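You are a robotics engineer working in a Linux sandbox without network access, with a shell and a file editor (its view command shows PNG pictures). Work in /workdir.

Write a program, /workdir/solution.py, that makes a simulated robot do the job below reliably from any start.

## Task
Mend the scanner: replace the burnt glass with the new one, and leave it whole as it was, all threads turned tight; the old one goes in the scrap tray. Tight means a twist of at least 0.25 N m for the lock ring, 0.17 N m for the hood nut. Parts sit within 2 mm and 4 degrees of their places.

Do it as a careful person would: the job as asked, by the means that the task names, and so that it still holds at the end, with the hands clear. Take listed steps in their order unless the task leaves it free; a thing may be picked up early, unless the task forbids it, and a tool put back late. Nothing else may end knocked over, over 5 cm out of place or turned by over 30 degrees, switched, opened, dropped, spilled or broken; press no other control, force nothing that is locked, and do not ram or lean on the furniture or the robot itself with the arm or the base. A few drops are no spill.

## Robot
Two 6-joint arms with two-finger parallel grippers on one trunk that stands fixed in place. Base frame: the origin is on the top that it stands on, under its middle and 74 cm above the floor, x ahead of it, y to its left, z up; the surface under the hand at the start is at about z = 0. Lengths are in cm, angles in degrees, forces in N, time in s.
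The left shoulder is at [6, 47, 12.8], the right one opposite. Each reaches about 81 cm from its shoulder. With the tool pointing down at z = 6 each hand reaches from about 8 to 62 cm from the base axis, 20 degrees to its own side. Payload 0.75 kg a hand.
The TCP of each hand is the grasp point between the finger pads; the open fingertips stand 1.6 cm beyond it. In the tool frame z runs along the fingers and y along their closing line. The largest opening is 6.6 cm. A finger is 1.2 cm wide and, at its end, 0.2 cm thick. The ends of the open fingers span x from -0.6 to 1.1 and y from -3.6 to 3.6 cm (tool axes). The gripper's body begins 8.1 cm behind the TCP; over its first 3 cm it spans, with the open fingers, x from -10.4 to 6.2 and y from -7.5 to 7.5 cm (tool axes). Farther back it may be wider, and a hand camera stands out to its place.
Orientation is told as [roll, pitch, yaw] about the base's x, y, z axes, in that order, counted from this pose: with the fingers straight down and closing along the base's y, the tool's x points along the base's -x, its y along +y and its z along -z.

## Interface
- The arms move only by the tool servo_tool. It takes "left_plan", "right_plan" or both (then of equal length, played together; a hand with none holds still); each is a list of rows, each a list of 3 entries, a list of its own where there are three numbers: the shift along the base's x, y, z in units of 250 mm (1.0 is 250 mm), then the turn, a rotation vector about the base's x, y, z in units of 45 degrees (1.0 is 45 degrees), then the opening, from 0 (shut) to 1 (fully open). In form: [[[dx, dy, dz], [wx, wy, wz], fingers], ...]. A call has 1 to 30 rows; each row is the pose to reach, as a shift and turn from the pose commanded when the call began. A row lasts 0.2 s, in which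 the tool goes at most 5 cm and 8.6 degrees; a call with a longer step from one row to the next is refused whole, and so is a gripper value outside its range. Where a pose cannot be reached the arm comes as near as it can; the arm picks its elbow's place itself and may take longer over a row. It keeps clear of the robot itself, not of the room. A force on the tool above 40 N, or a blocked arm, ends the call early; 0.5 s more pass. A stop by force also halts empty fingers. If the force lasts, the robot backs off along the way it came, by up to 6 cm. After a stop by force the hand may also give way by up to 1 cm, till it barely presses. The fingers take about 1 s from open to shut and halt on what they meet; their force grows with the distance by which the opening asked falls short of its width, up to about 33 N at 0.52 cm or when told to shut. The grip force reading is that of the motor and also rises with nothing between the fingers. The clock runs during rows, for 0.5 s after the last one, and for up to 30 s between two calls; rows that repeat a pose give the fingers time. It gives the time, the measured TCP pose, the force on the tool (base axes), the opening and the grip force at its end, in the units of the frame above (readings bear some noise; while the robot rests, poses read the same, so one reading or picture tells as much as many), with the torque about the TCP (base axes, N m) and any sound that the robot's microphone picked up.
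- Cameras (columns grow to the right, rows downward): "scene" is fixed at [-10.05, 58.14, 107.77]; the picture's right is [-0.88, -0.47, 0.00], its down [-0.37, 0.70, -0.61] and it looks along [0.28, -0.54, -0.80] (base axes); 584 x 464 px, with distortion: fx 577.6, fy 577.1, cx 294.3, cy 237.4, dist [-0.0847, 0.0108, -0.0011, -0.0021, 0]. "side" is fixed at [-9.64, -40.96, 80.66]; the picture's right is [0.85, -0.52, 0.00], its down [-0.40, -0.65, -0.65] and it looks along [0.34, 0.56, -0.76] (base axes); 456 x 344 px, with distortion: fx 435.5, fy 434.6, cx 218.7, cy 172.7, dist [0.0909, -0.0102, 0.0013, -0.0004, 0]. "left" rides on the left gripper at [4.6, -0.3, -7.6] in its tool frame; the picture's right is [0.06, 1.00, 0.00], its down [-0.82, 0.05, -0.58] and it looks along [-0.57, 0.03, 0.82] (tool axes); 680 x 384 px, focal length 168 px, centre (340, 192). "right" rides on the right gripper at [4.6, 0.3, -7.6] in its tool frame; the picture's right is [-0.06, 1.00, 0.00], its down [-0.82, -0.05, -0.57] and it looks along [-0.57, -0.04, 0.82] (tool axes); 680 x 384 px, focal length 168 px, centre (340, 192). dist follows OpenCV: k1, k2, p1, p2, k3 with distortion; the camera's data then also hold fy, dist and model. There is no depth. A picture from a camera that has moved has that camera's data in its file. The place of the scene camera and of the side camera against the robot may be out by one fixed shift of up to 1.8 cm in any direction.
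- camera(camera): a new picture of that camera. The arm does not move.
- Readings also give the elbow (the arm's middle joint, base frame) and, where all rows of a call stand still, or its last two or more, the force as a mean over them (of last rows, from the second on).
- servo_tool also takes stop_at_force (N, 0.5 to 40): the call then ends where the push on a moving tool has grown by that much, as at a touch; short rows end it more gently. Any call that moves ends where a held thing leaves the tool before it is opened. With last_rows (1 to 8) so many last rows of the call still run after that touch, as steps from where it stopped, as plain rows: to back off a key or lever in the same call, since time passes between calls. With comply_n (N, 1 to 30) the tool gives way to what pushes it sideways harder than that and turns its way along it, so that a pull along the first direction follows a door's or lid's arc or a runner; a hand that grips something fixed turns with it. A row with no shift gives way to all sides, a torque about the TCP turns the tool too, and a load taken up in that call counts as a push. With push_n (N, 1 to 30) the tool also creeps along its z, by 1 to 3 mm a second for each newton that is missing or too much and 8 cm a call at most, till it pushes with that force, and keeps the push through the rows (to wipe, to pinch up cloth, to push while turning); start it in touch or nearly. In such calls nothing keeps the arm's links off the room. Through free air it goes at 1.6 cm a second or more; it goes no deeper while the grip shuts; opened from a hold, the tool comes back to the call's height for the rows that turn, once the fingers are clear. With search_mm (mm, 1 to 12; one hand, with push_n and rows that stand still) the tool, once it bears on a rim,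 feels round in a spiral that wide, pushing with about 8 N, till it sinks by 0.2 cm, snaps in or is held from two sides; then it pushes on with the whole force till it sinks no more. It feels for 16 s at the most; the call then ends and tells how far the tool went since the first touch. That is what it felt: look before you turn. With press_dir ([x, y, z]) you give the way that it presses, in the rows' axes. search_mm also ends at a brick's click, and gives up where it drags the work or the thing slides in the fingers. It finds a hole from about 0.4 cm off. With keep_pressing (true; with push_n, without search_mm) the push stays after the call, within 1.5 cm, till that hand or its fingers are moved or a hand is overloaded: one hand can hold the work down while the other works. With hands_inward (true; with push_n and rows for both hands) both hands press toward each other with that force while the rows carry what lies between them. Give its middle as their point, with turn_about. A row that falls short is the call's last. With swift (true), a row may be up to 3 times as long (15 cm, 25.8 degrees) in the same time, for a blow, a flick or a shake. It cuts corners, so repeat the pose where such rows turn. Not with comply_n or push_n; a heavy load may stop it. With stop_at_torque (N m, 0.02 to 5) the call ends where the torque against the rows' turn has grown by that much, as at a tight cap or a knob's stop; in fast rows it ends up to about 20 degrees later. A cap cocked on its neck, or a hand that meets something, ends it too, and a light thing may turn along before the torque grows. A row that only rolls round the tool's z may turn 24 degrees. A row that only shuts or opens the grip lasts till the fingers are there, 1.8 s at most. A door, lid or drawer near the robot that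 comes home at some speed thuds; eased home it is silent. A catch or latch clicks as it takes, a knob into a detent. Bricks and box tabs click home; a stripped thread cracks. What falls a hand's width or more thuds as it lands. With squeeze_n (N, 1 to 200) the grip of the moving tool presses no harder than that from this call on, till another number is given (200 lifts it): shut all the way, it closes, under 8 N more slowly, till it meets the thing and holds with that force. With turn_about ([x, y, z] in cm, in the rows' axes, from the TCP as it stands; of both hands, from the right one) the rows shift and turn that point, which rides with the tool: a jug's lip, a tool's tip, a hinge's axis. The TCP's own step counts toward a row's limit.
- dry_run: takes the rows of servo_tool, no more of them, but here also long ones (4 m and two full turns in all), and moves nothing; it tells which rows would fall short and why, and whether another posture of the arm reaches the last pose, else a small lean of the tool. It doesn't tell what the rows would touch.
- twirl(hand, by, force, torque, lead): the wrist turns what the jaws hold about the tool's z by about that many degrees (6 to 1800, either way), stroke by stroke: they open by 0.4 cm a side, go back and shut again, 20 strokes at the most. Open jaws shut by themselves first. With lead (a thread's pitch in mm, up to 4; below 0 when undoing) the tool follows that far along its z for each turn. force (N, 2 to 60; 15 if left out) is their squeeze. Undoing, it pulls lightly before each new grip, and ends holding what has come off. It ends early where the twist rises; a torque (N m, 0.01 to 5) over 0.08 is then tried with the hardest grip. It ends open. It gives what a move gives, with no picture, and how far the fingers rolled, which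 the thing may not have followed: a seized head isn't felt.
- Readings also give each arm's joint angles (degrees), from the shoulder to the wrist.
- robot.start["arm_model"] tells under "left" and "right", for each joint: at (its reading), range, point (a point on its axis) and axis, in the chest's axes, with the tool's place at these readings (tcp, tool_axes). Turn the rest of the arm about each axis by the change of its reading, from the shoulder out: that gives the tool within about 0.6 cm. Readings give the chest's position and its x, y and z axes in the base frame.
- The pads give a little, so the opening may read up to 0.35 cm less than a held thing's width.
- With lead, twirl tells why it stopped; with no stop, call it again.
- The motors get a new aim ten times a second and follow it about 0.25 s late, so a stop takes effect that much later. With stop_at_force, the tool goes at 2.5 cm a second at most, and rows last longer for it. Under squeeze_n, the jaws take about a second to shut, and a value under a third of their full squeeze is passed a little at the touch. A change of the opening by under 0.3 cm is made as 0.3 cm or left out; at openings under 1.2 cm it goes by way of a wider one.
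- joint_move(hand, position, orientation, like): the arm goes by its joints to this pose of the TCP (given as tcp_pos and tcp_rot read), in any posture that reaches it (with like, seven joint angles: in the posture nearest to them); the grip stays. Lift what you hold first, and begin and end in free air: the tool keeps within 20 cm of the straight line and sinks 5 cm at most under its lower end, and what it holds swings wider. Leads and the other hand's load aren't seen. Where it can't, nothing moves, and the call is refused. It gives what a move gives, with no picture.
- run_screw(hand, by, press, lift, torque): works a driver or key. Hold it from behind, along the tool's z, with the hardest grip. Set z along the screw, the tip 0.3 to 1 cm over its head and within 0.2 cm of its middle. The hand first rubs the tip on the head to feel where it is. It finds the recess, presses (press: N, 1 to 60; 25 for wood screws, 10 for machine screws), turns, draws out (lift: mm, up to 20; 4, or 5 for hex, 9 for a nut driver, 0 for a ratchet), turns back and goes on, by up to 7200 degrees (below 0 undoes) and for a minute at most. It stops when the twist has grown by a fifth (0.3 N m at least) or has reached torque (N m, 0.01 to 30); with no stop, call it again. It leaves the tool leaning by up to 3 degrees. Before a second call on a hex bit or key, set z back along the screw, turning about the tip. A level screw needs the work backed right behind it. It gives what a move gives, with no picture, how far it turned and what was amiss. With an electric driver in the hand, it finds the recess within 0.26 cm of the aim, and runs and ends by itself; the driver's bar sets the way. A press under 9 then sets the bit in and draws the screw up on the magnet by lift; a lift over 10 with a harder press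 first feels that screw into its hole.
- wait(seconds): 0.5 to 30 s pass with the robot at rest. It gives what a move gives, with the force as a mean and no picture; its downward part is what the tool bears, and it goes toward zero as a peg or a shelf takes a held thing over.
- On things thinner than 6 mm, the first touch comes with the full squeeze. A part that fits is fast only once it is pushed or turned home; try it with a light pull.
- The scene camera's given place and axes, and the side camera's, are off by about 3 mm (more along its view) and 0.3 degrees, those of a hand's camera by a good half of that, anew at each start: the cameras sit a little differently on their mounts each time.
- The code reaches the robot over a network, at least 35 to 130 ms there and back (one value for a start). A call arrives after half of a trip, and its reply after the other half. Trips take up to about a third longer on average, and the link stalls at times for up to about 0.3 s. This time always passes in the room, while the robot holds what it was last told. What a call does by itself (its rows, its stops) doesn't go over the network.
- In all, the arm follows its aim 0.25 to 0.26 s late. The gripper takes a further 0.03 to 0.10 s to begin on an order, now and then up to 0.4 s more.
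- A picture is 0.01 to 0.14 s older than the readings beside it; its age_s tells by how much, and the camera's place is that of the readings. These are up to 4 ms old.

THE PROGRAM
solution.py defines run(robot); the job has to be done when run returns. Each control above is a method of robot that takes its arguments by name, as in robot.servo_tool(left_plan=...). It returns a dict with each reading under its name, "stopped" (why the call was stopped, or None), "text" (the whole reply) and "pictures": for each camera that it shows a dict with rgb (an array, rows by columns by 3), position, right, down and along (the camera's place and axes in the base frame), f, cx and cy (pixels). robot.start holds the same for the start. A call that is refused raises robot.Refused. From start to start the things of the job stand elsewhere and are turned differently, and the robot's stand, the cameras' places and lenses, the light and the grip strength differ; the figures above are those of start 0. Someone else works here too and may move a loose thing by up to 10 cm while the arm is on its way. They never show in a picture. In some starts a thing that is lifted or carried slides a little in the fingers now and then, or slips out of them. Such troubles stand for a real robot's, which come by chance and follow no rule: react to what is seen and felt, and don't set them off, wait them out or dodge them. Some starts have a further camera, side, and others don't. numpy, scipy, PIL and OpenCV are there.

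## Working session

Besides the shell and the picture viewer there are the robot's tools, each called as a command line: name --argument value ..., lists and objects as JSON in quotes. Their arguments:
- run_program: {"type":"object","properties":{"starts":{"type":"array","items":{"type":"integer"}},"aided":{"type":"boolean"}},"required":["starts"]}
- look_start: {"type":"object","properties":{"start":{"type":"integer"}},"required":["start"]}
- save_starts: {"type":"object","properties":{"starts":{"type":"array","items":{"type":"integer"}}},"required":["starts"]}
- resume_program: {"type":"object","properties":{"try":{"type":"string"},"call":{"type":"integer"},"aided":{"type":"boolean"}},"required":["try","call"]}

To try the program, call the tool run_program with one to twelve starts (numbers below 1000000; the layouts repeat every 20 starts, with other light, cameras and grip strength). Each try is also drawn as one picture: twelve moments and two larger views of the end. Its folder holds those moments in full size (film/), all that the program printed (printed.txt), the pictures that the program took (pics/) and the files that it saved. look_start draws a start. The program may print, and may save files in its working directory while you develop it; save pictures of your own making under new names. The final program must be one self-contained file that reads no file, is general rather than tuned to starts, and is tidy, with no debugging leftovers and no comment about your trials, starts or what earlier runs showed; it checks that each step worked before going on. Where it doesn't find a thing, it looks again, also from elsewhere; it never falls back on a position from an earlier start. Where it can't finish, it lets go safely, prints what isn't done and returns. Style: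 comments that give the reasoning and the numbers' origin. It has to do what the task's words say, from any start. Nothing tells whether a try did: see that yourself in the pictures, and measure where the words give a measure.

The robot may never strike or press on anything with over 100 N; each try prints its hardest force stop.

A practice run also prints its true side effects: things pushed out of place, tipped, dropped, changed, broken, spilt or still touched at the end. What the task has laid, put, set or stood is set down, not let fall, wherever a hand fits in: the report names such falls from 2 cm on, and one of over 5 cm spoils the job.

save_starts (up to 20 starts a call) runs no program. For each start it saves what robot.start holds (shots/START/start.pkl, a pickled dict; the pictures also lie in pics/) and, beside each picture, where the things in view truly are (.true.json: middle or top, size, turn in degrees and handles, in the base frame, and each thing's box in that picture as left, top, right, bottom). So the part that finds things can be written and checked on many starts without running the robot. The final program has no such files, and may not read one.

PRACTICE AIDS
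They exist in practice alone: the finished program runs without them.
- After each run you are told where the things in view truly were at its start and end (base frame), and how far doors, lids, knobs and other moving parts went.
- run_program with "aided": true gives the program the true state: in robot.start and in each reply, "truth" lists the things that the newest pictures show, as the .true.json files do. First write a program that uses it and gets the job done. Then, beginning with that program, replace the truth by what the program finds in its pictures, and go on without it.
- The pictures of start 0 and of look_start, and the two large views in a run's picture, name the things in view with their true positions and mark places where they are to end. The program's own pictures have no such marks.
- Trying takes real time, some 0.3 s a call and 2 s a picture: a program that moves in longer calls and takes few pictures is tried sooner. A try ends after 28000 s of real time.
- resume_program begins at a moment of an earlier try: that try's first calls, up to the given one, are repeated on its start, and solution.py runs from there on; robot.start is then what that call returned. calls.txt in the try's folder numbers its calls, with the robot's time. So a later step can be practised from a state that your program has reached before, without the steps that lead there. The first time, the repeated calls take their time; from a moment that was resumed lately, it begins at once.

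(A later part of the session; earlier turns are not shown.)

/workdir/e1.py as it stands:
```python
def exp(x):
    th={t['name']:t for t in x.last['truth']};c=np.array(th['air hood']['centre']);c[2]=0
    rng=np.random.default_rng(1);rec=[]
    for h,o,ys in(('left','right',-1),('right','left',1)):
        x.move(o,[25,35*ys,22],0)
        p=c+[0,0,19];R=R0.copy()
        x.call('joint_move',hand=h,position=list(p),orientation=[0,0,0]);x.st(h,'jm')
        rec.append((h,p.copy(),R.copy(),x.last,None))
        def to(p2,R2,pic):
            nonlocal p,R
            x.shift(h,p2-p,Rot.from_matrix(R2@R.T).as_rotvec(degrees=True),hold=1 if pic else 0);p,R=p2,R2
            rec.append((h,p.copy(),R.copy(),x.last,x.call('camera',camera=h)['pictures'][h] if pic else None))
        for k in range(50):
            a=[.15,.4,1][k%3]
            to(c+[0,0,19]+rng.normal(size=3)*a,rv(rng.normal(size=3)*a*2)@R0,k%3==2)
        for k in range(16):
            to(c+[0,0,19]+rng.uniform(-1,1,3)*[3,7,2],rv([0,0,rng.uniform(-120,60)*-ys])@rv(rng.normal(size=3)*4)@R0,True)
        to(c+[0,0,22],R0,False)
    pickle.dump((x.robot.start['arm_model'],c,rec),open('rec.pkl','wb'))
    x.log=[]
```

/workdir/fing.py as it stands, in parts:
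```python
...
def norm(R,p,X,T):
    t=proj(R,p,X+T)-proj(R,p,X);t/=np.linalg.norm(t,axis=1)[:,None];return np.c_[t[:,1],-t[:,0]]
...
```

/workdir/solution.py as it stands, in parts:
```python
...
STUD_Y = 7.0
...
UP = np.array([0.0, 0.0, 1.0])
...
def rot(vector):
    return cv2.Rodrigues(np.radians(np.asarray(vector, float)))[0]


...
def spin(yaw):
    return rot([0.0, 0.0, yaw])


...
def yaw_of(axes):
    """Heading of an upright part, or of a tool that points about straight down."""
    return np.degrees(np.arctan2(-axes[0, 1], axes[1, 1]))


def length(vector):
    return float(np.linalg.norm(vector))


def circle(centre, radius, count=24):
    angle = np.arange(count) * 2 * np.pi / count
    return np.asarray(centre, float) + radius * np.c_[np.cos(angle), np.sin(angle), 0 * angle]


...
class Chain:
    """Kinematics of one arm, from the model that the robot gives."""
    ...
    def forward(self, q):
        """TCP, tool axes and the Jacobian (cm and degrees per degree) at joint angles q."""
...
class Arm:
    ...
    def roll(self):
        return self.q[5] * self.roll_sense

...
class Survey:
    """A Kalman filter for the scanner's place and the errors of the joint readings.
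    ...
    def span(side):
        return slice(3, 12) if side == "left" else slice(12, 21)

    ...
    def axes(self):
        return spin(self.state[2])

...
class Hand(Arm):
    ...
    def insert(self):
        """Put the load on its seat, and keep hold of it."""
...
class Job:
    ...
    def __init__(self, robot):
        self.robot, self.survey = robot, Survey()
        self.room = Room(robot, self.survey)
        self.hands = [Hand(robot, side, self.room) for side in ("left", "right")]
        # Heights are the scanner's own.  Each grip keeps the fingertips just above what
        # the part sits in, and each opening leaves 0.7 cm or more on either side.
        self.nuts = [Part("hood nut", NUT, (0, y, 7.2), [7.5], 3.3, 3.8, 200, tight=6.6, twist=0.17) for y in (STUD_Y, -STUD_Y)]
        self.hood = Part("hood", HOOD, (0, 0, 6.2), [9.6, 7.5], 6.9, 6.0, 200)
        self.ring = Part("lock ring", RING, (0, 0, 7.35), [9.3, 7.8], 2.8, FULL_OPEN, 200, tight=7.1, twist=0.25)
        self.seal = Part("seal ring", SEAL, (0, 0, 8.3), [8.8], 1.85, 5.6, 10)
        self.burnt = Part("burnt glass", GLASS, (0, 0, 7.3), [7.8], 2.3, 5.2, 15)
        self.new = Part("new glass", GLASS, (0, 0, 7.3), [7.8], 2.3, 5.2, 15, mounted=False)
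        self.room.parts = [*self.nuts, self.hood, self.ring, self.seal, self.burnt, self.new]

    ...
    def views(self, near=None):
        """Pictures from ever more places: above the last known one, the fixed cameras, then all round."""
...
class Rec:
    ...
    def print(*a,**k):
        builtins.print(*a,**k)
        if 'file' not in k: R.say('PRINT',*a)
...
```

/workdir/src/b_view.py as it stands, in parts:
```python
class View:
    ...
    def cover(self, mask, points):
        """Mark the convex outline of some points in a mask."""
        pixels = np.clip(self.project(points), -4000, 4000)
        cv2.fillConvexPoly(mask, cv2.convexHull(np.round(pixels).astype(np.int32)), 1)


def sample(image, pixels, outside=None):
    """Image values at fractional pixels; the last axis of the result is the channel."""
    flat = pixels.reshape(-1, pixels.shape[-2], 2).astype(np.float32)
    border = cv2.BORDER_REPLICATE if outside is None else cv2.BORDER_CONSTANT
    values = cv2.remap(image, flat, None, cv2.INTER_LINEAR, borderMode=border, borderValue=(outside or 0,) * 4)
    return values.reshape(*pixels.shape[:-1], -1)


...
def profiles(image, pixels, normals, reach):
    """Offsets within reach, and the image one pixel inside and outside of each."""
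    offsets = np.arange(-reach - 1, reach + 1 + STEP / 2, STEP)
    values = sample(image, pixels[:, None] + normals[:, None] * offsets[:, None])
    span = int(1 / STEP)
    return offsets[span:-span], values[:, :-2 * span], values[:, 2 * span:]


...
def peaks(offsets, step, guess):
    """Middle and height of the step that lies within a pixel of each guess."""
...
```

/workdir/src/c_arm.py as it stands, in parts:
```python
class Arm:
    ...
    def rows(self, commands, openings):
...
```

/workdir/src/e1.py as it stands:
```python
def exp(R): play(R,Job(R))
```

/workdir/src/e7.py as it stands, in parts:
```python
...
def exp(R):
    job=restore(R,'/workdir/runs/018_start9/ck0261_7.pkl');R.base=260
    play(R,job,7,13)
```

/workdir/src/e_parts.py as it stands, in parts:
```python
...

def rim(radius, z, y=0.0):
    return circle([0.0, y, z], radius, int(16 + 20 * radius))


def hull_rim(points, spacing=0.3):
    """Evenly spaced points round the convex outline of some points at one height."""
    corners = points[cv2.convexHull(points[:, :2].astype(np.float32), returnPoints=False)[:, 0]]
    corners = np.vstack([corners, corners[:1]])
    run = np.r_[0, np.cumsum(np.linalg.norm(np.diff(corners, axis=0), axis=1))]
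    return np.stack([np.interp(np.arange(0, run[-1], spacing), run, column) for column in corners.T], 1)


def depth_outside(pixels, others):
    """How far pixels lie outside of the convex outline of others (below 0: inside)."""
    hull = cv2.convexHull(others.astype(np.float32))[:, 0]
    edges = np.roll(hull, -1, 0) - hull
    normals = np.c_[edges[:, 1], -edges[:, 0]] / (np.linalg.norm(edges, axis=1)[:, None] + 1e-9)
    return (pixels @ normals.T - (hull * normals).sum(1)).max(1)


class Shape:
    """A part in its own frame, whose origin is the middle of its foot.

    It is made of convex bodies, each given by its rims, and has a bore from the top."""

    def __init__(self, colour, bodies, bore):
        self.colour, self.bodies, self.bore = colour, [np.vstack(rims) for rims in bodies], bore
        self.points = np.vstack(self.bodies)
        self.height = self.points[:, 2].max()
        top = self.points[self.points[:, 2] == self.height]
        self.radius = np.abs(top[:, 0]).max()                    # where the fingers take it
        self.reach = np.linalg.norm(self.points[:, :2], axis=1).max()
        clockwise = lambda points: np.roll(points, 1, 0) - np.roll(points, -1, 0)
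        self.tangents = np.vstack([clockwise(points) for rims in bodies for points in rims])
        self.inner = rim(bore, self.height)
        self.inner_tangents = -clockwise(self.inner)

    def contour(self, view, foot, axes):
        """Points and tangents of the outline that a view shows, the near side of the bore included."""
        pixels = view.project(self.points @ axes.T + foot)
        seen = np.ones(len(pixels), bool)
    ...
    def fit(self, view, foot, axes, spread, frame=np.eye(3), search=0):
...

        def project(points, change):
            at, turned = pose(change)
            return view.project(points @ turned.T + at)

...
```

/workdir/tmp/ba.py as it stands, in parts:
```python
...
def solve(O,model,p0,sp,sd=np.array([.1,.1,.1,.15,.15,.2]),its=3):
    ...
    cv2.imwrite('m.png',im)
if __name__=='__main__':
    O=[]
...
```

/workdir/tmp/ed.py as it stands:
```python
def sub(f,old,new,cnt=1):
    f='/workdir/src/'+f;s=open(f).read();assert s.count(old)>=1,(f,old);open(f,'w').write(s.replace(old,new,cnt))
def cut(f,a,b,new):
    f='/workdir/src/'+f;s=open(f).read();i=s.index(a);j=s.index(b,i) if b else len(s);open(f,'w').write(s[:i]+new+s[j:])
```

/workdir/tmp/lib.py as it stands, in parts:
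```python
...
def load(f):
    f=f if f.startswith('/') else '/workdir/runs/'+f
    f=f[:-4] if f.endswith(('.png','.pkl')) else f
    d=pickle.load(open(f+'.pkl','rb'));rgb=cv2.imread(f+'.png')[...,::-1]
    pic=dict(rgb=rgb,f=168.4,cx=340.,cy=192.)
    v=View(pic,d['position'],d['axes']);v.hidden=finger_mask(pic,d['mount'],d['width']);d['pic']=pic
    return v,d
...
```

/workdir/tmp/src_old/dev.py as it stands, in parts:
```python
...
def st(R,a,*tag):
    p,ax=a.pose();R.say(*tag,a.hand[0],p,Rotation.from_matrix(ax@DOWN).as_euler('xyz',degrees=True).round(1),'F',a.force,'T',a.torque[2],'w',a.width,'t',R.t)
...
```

```bash
cd /workdir; cp -r src src_018; cp src/e7.py tmp/; python3 - <<'E'
import sys;sys.path.insert(0,'tmp')
from ed import *
cut('e_parts.py','def rim(radius',None,'''def rim(radius, z, y=0.0):
    return circle([0.0, y, z], radius, int(16 + 20 * radius))


def round_hull(points, flat, spacing):
    """Evenly spaced points round the convex outline that some points have when flattened, and its normals."""
    order = cv2.convexHull(flat.astype(np.float32), returnPoints=False)[:, 0]
    order = np.r_[order, order[0]]
    edges = np.diff(flat[order], axis=0)
    run = np.r_[0, np.cumsum(np.linalg.norm(edges, axis=1))]
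    at = np.arange(0, run[-1], min(spacing, run[-1] / 24))
    edges = edges[np.searchsorted(run, at, "right") - 1]
    return (np.stack([np.interp(at, run, column) for column in points[order].T], 1),
            np.c_[edges[:, 1], -edges[:, 0]] / np.linalg.norm(edges, axis=1)[:, None])


def hull_rim(points, spacing=0.3):
    return round_hull(points, points[:, :2], spacing)[0]


def depth_outside(pixels, others):
    """How far pixels lie outside of the convex outline of others (below 0: inside)."""
    hull = cv2.convexHull(others.astype(np.float32))[:, 0]
    edges = np.roll(hull, -1, 0) - hull
    normals = np.c_[edges[:, 1], -edges[:, 0]] / (np.linalg.norm(edges, axis=1)[:, None] + 1e-9)
    return (pixels @ normals.T - (hull * normals).sum(1)).max(1)


class Shape:
    """A part in its own frame, whose origin is the middle of its foot.

    It is made of convex bodies and has a bore, all given by their rims.  The fingers
    take it by its waist, which is a height."""

    def __init__(self, colour, bodies, bore, waist):
        self.colour, self.bodies, self.bore, self.waist = colour, [np.vstack(rims) for rims in bodies], bore, waist
        self.points = np.vstack(self.bodies)
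        self.height = self.points[:, 2].max()
        self.radius = self.points[self.points[:, 2] == self.height, 0].max()
        self.reach = np.linalg.norm(self.points[:, :2], axis=1).max()

    def bottom(self, axes):
        """The height of its lowest point over its foot."""
        return (self.points @ axes[2]).min()

    def contour(self, view, foot, axes):
        """Points on the outline that a view shows, and its normals in the picture."""
        def flat(points):
            return view.project(points @ axes.T + foot)

        found = []
        for body in self.bodies:
            points, normals = round_hull(body, flat(body), 4.0)
            seen = np.min([depth_outside(flat(points), flat(other)) for other in self.bodies], 0) > -0.1
            found.append((points[seen], normals[seen]))
        for edge in self.bore:                # one sees through the bore where all of its rims let one
            points, normals = round_hull(edge, flat(edge), 4.0)
            seen = np.max([depth_outside(flat(points), flat(other)) for other in self.bore], 0) < 0.1
            if self.trusted(edge, view, foot, axes):
                found.append((points[seen], -normals[seen]))
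        return [np.vstack(column) for column in zip(*found)]

    def trusted(self, edge, view, foot, axes):
        return True

    def draw(self, view, foot, axes):
        """A mask of the pixels that have the part's colour."""
        mask, hole = np.zeros_like(view.hidden), np.ones_like(view.hidden)
        for body in self.bodies:
            view.cover(mask, body @ axes.T + foot)
        for edge in self.bore:
            hole &= view.cover(np.zeros_like(mask), edge @ axes.T + foot)
        return mask & ~hole

    def shift_in(self, view, colour, foot, axes, reach):
        """The shift in pixels, up to reach, that lays the part's picture on its colour best, and how well."""
        mask = self.draw(view, foot, axes)
        halo = cv2.dilate(mask, np.ones((11, 11), np.uint8)) & ~mask
        free = view.hidden == 0
        if (mask * free).sum() < 30:
            return np.zeros(2), 0.0
        x, y, w, h = cv2.boundingRect(halo)

        def share(area):
            windows = [np.pad(np.float32(image), reach)[y:y + h + 2 * reach, x:x + w + 2 * reach] for image in (colour * free, free)]
            coloured, seen = (cv2.matchTemplate(window, np.float32(area[y:y + h, x:x + w]), cv2.TM_CCORR) for window in windows)
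            return coloured / (seen + 0.1 * area.sum())

        _, best, _, where = cv2.minMaxLoc(share(mask) - share(halo))
        return np.array(where) - reach, best

    def edges(self, view, foot, axes, reach):
        """Points of the outline, where a view shows them, their normals, and how far each is to be trusted."""
        points, normals = self.contour(view, foot, axes)
        pixels, colour = view.project(points @ axes.T + foot), view.paint(self.colour)
        if reach > 5:                         # too far to follow edges: shift the whole picture
            return points, pixels + self.shift_in(view, colour, foot, axes, reach)[0], normals, np.ones(len(points))
        free = sample(np.float32(cv2.dilate(view.hidden, np.ones((5, 5), np.uint8))), pixels, outside=1)[:, 0] == 0
        if not free.any():
            return points[free], pixels[free], normals[free], np.zeros(0)
        points, pixels, normals = points[free], pixels[free], normals[free]
        offsets, inner, outer = profiles(view.rgb, pixels, normals, reach + 1)
        step = np.linalg.norm(outer - inner, axis=2)
        inside = profiles(colour, pixels - normals, normals, reach + 1)[1][..., 0]
        outside = profiles(colour, pixels + normals, normals, reach + 1)[2][..., 0]
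        score = np.minimum(step / 25, 1) * inside * (1.25 - outside) * np.exp(-0.5 * (offsets / reach) ** 2)
        offset, _ = peaks(offsets, step, offsets[score.argmax(1)])
        return points, pixels + offset[:, None] * normals, normals, np.minimum(score.max(1) / 0.6, 1)

    def fit(self, views, foot, axes, spread, frame=np.eye(3), search=0):
        """Fit the pose to the outline in some views.  Gives foot, axes and the share of the outline found.

        `spread` tells how far the guess may be off: three shifts of the waist and three turns
        about it, along the axes of `frame`.  With `search`, it may be that many pixels off."""
        waist, spread = foot + self.waist * axes[:, 2], np.array(spread, float)

        def pose(change):
            turned = rot(frame @ change[3:]) @ axes
            return waist + frame @ change[:3] - self.waist * turned[:, 2], turned

        def misfit(change):
            at, turned = pose(change)
            return np.concatenate([((targets - view.project(points @ turned.T + at)) * normals).sum(1)
                                   for view, (points, targets, normals, _) in zip(views, seen)])

        change = np.zeros(6)
        for reach in [search] * bool(search) + [5, 3, 2, 1.5]:
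            seen = [self.edges(view, *pose(change), reach) for view in views]
            trust = np.concatenate([edges[3] for edges in seen])
            if len(trust) < 12:
                return foot, axes, 0.0
            for k in range(5):
                error = misfit(change)
                slope = np.stack([(error - misfit(change + 1e-3 * unit)) / 1e-3 for unit in np.eye(6)], 1)
                agree = 1 / (1 + (error / (0.3 * reach)) ** 2) if k and reach <= 5 else 1.0
                # Neighbouring points err together, so each counts as good to 1.5 pixels only.
                weight = trust ** 2 * agree / 1.5 ** 2
                change += np.linalg.solve(slope.T @ (slope * weight[:, None]) + np.diag(spread ** -2),
                                          slope.T @ (error * weight) - change / spread ** 2)
        return *pose(change), float(np.mean(trust * (np.abs(error) < 1.0)))


# Radii and heights were fitted to outlines in hand-camera pictures.
NUT = Shape("brass", [[rim(1.155, 2.8), rim(1.14, 1.8)], [rim(0.55, 1.8), rim(0.55, 0.0)]], [rim(0.29, 2.8)], 2.3)
GLASS = Shape("brass", [[rim(1.77, 1.5), rim(1.74, 0.0)]], [rim(1.31, 1.5), rim(1.31, 1.1)], 0.75)
SEAL = Shape("red", [[rim(2.06, 1.0), rim(2.06, 0.0)]], [rim(1.28, 1.0), rim(1.28, 0.5), rim(1.85, 0.0)], 0.5)
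RING = Shape("blue", [[rim(2.6, 2.5), rim(2.65, 0.0)]], [rim(1.42, 2.5), rim(1.42, 2.1), rim(2.35, 0.0)], 1.25)
FLANGE = [hull_rim(np.vstack([rim(3.64, z), rim(1.21, z, STUD_Y), rim(1.21, z, -STUD_Y)])) for z in (0.0, 0.4)]
HOOD = Shape("silver", [FLANGE, [rim(3.2, 0.4), rim(3.25, 3.8), rim(2.1, 5.2)], [rim(2.1, 5.2), rim(2.03, 6.4)]],
             [rim(1.75, 6.4), rim(1.75, 5.2)], 5.8)
''')
sub('b_view.py','''        cv2.fillConvexPoly(mask, cv2.convexHull(np.round(pixels).astype(np.int32)), 1)
''','''        return cv2.fillConvexPoly(mask, cv2.convexHull(np.round(pixels).astype(np.int32)), 1)

    def paint(self, colour):
        if colour not in self.colours:
            self.colours[colour] = paint(self.rgb, colour)
        return self.colours[colour]
''')
sub('b_view.py','''cover

    def project''','''cover
        self.colours = {}

    def project''')
E
./build.sh e1.py; cat > tmp/held.py <<'E'
# in-hand and seated fits near the scanner against the truth
from lib import *
import solution as S,re
SH={'hoodnut':NUT,'hood':HOOD,'lockring':RING,'sealring':SEAL,'newglass':GLASS,'burntglass':GLASS}
NM={'hoodnut':'hood nut','hood':'air hood','lockring':'lock ring','sealring':'seal ring','newglass':'new glass','burntglass':'burnt glass'}
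def samples(pat='018'):
    out=[]
    for f in sorted(glob.glob(f'/workdir/runs/{pat}_*/p*.pkl')):
        tag=f[:-4].split('_')[-1]
        if tag not in SH: continue
        d=pickle.load(open(f,'rb'));st=d['state']
        k=int(re.search(r'start(\d+)',f).group(1))%20
        T=pickle.load(open(f'/workdir/tmp/T.pkl','rb'))[k]['air hood']['centre']
        ch=Chain.__new__(Chain);ch.__dict__=d['chain'];tcp,A,_=ch.forward(d['q']+st[Survey.span(d['hand'])][:6])
        foot=tcp+A@d['held'][1]
        if length((foot-[*st[:2],0])[:2])>8 or foot[2]<6: continue
        c=[t for t in d['truth'] if t['name']==NM[tag]]
        if not c: continue
        t=min(c,key=lambda t:length(np.array(t['centre'])-foot))
        if t['tilt']>3: continue
        true=(np.array(t['centre'])-[*T[:2],0])@spin(st[2]).T+[*st[:2],0]
        out.append((f,tag,d,tcp,A,true))
    return out
if __name__=='__main__':
  X=samples();V={f:load(f)[0] for f,*_ in X}
  def test(name,tags,spread):
    for tag in tags:
        sh=SH[tag];E=[];O=[]
        for f,t,d,tcp,A,true in X:
            if t!=tag: continue
            ax=spin(yaw_of(A@d['held'][2]));foot=true-sh.height/2*UP
            F,T,found=sh.fit([V[f]],foot,ax,spread(sh),A,15)
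            E.append([*(A.T@(F+T[:,2]*sh.height/2-true)),*(A.T@T[:,2])[:2]*57.3-(A.T@UP)[:2]*57.3,found]);O.append(A.T@(tcp+A@(d['held'][1]+d['held'][2][:,2]*sh.height/2)-true))
        E=np.array(E);print(name,tag,len(E),'mean',E.mean(0),'sd',E.std(0),' old',np.mean(O,0),np.std(O,0))
  wide=lambda sh:[.5,.1,.5,1,4,3 if sh is HOOD else .01]
  test('all',SH,wide)
  def near(s,edge,view,foot,axes):
      z=[e[0,2] for e in s.bore];eye=((view.position-foot)@axes)[2];return edge[0,2]==(max(z) if eye>0 else min(z))
  Shape.trusted=near;test('near',SH,wide)
  Shape.trusted=lambda *a:False;test('none',SH,wide)
E
cd tmp; time python3 held.py
```

```text
all hoodnut 82 mean [ 0.08 -0.   -0.07 -0.13  0.01  0.88] sd [0.05 0.05 0.08 0.53 0.06 0.09]  old [ 0.07 -0.   -0.06] [0.05 0.06 0.09]
all hood 49 mean [ 0.04 -0.05 -0.02  0.04  0.01  0.8 ] sd [0.04 0.06 0.06 0.47 0.21 0.02]  old [ 0.03 -0.05 -0.01] [0.04 0.06 0.06]
all lockring 59 mean [ 0.11 -0.03 -0.02  0.23  0.03  0.74] sd [0.04 0.07 0.08 1.13 0.13 0.04]  old [ 0.09 -0.03  0.  ] [0.04 0.07 0.08]
all sealring 52 mean [ 0.07 -0.04  0.02  0.01  0.    0.77] sd [0.07 0.05 0.12 0.97 0.08 0.07]  old [ 0.07 -0.04  0.02] [0.09 0.06 0.17]
all newglass 33 mean [ 0.13 -0.   -0.07 -0.11 -0.02  0.88] sd [0.04 0.08 0.09 0.97 0.07 0.04]  old [ 0.11 -0.   -0.05] [0.04 0.09 0.1 ]
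all burntglass 11 mean [ 0.08 -0.   -0.09  0.94 -0.03  0.68] sd [0.04 0.05 0.03 0.44 0.03 0.05]  old [ 0.07  0.   -0.07] [0.04 0.06 0.03]
near hoodnut 82 mean [ 0.08 -0.   -0.07 -0.13  0.01  0.88] sd [0.05 0.05 0.08 0.53 0.06 0.09]  old [ 0.07 -0.   -0.06] [0.05 0.06 0.09]
near hood 49 mean [ 0.04 -0.05 -0.02  0.05  0.02  0.96] sd [0.04 0.06 0.06 0.46 0.21 0.02]  old [ 0.03 -0.05 -0.01] [0.04 0.06 0.06]
near lockring 59 mean [ 0.1  -0.03 -0.01  0.24  0.04  0.88] sd [0.04 0.07 0.08 1.13 0.13 0.05]  old [ 0.09 -0.03  0.  ] [0.04 0.07 0.08]
near sealring 52 mean [ 0.06 -0.04  0.04  0.01  0.03  0.91] sd [0.07 0.05 0.11 0.89 0.06 0.07]  old [ 0.07 -0.04  0.02] [0.09 0.06 0.17]
near newglass 33 mean [ 0.11 -0.   -0.05  0.19 -0.02  0.94] sd [0.04 0.08 0.09 0.94 0.06 0.04]  old [ 0.11 -0.   -0.05] [0.04 0.09 0.1 ]
near burntglass 11 mean [ 0.08 -0.   -0.09  0.98 -0.02  0.85] sd [0.04 0.05 0.03 0.46 0.03 0.04]  old [ 0.07  0.   -0.07] [0.04 0.06 0.03]
none hoodnut 82 mean [ 0.07 -0.01 -0.05  0.03  0.    0.92] sd [0.05 0.04 0.08 0.49 0.04 0.07]  old [ 0.07 -0.   -0.06] [0.05 0.06 0.09]
none hood 49 mean [ 0.01 -0.04  0.02 -0.52  0.12  0.95] sd [0.04 0.05 0.06 0.52 0.21 0.03]  old [ 0.03 -0.05 -0.01] [0.04 0.06 0.06]
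none lockring 59 mean [ 0.14 -0.03 -0.02  2.51  0.06  0.91] sd [0.05 0.06 0.08 0.96 0.09 0.07]  old [ 0.09 -0.03  0.  ] [0.04 0.07 0.08]
none sealring 52 mean [ 0.08 -0.04  0.02  0.19  0.05  0.92] sd [0.11 0.05 0.14 0.81 0.06 0.04]  old [ 0.07 -0.04  0.02] [0.09 0.06 0.17]
none newglass 33 mean [ 0.1  -0.   -0.05 -0.26  0.01  0.92] sd [0.04 0.07 0.09 0.27 0.04 0.07]  old [ 0.11 -0.   -0.05] [0.04 0.09 0.1 ]
none burntglass 11 mean [ 0.07  0.   -0.08 -0.21 -0.01  0.93] sd [0.04 0.05 0.03 0.2  0.05 0.02]  old [ 0.07  0.   -0.07] [0.04 0.06 0.03]
real	0m28.620s
user	0m26.098s
sys	0m1.908s
```

```bash
cd /workdir/tmp; cat > bias.py <<'E'
from held import *
def near(s,edge,view,foot,axes):
    z=[e[0,2] for e in s.bore];eye=((view.position-foot)@axes)[2];return edge[0,2]==(max(z) if eye>0 else min(z))
Shape.trusted=near
X=samples();rows={}
for f,t,d,tcp,A,true in X:
    sh=SH[t];v=load(f)[0];ax=spin(yaw_of(A@d['held'][2]));foot=true-sh.height/2*UP
    F,T,found=sh.fit([v],foot,ax,[.5,.5,.5,.1,.1,3 if sh is HOOD else .01],A,15)
    e=A.T@(F-foot);ray=A.T@(true-v.position);ray/=length(ray);perp=np.cross([0,1,0],ray)
    rows.setdefault((d['hand'],int(round(yaw_of(A)/45)*45),t.replace('new','').replace('burnt','')),[]).append([*e,e@ray,e@perp])
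for k in sorted(rows): E=np.array(rows[k]);print(k,len(E),E.mean(0),E.std(0))
E
python3 bias.py
```

```text
('left', -45, 'glass') 37 [ 0.12 -0.01 -0.06 -0.11  0.08] [0.04 0.09 0.09 0.09 0.04]
('left', -45, 'hood') 49 [ 0.04 -0.05 -0.01 -0.03  0.03] [0.04 0.06 0.08 0.09 0.03]
('left', -45, 'hoodnut') 28 [ 0.08 -0.03 -0.13 -0.15  0.01] [0.05 0.04 0.07 0.08 0.04]
('left', -45, 'lockring') 47 [ 0.1  -0.04 -0.01 -0.06  0.08] [0.04 0.07 0.08 0.08 0.04]
('left', -45, 'sealring') 52 [ 0.06 -0.04  0.04 -0.    0.07] [0.08 0.06 0.11 0.13 0.05]
('left', 45, 'hoodnut') 6 [ 0.11  0.01 -0.09 -0.13  0.05] [0.03 0.03 0.04 0.05 0.02]
('left', 90, 'hoodnut') 17 [ 0.09  0.03  0.02 -0.03  0.09] [0.06 0.08 0.06 0.07 0.05]
('left', 90, 'lockring') 12 [ 0.15  0.02 -0.06 -0.12  0.11] [0.05 0.05 0.08 0.09 0.03]
('left', 135, 'hoodnut') 3 [ 0.03 -0.01  0.05  0.03  0.04] [0.02 0.01 0.03 0.03 0.01]
('right', -135, 'hoodnut') 7 [ 0.08 -0.09 -0.02 -0.05  0.07] [0.07 0.04 0.05 0.06 0.05]
('right', 45, 'glass') 7 [ 0.07  0.04 -0.11 -0.13  0.01] [0.03 0.04 0.03 0.03 0.04]
('right', 45, 'hoodnut') 21 [ 0.08  0.03 -0.12 -0.15  0.01] [0.02 0.03 0.03 0.03 0.02]
```

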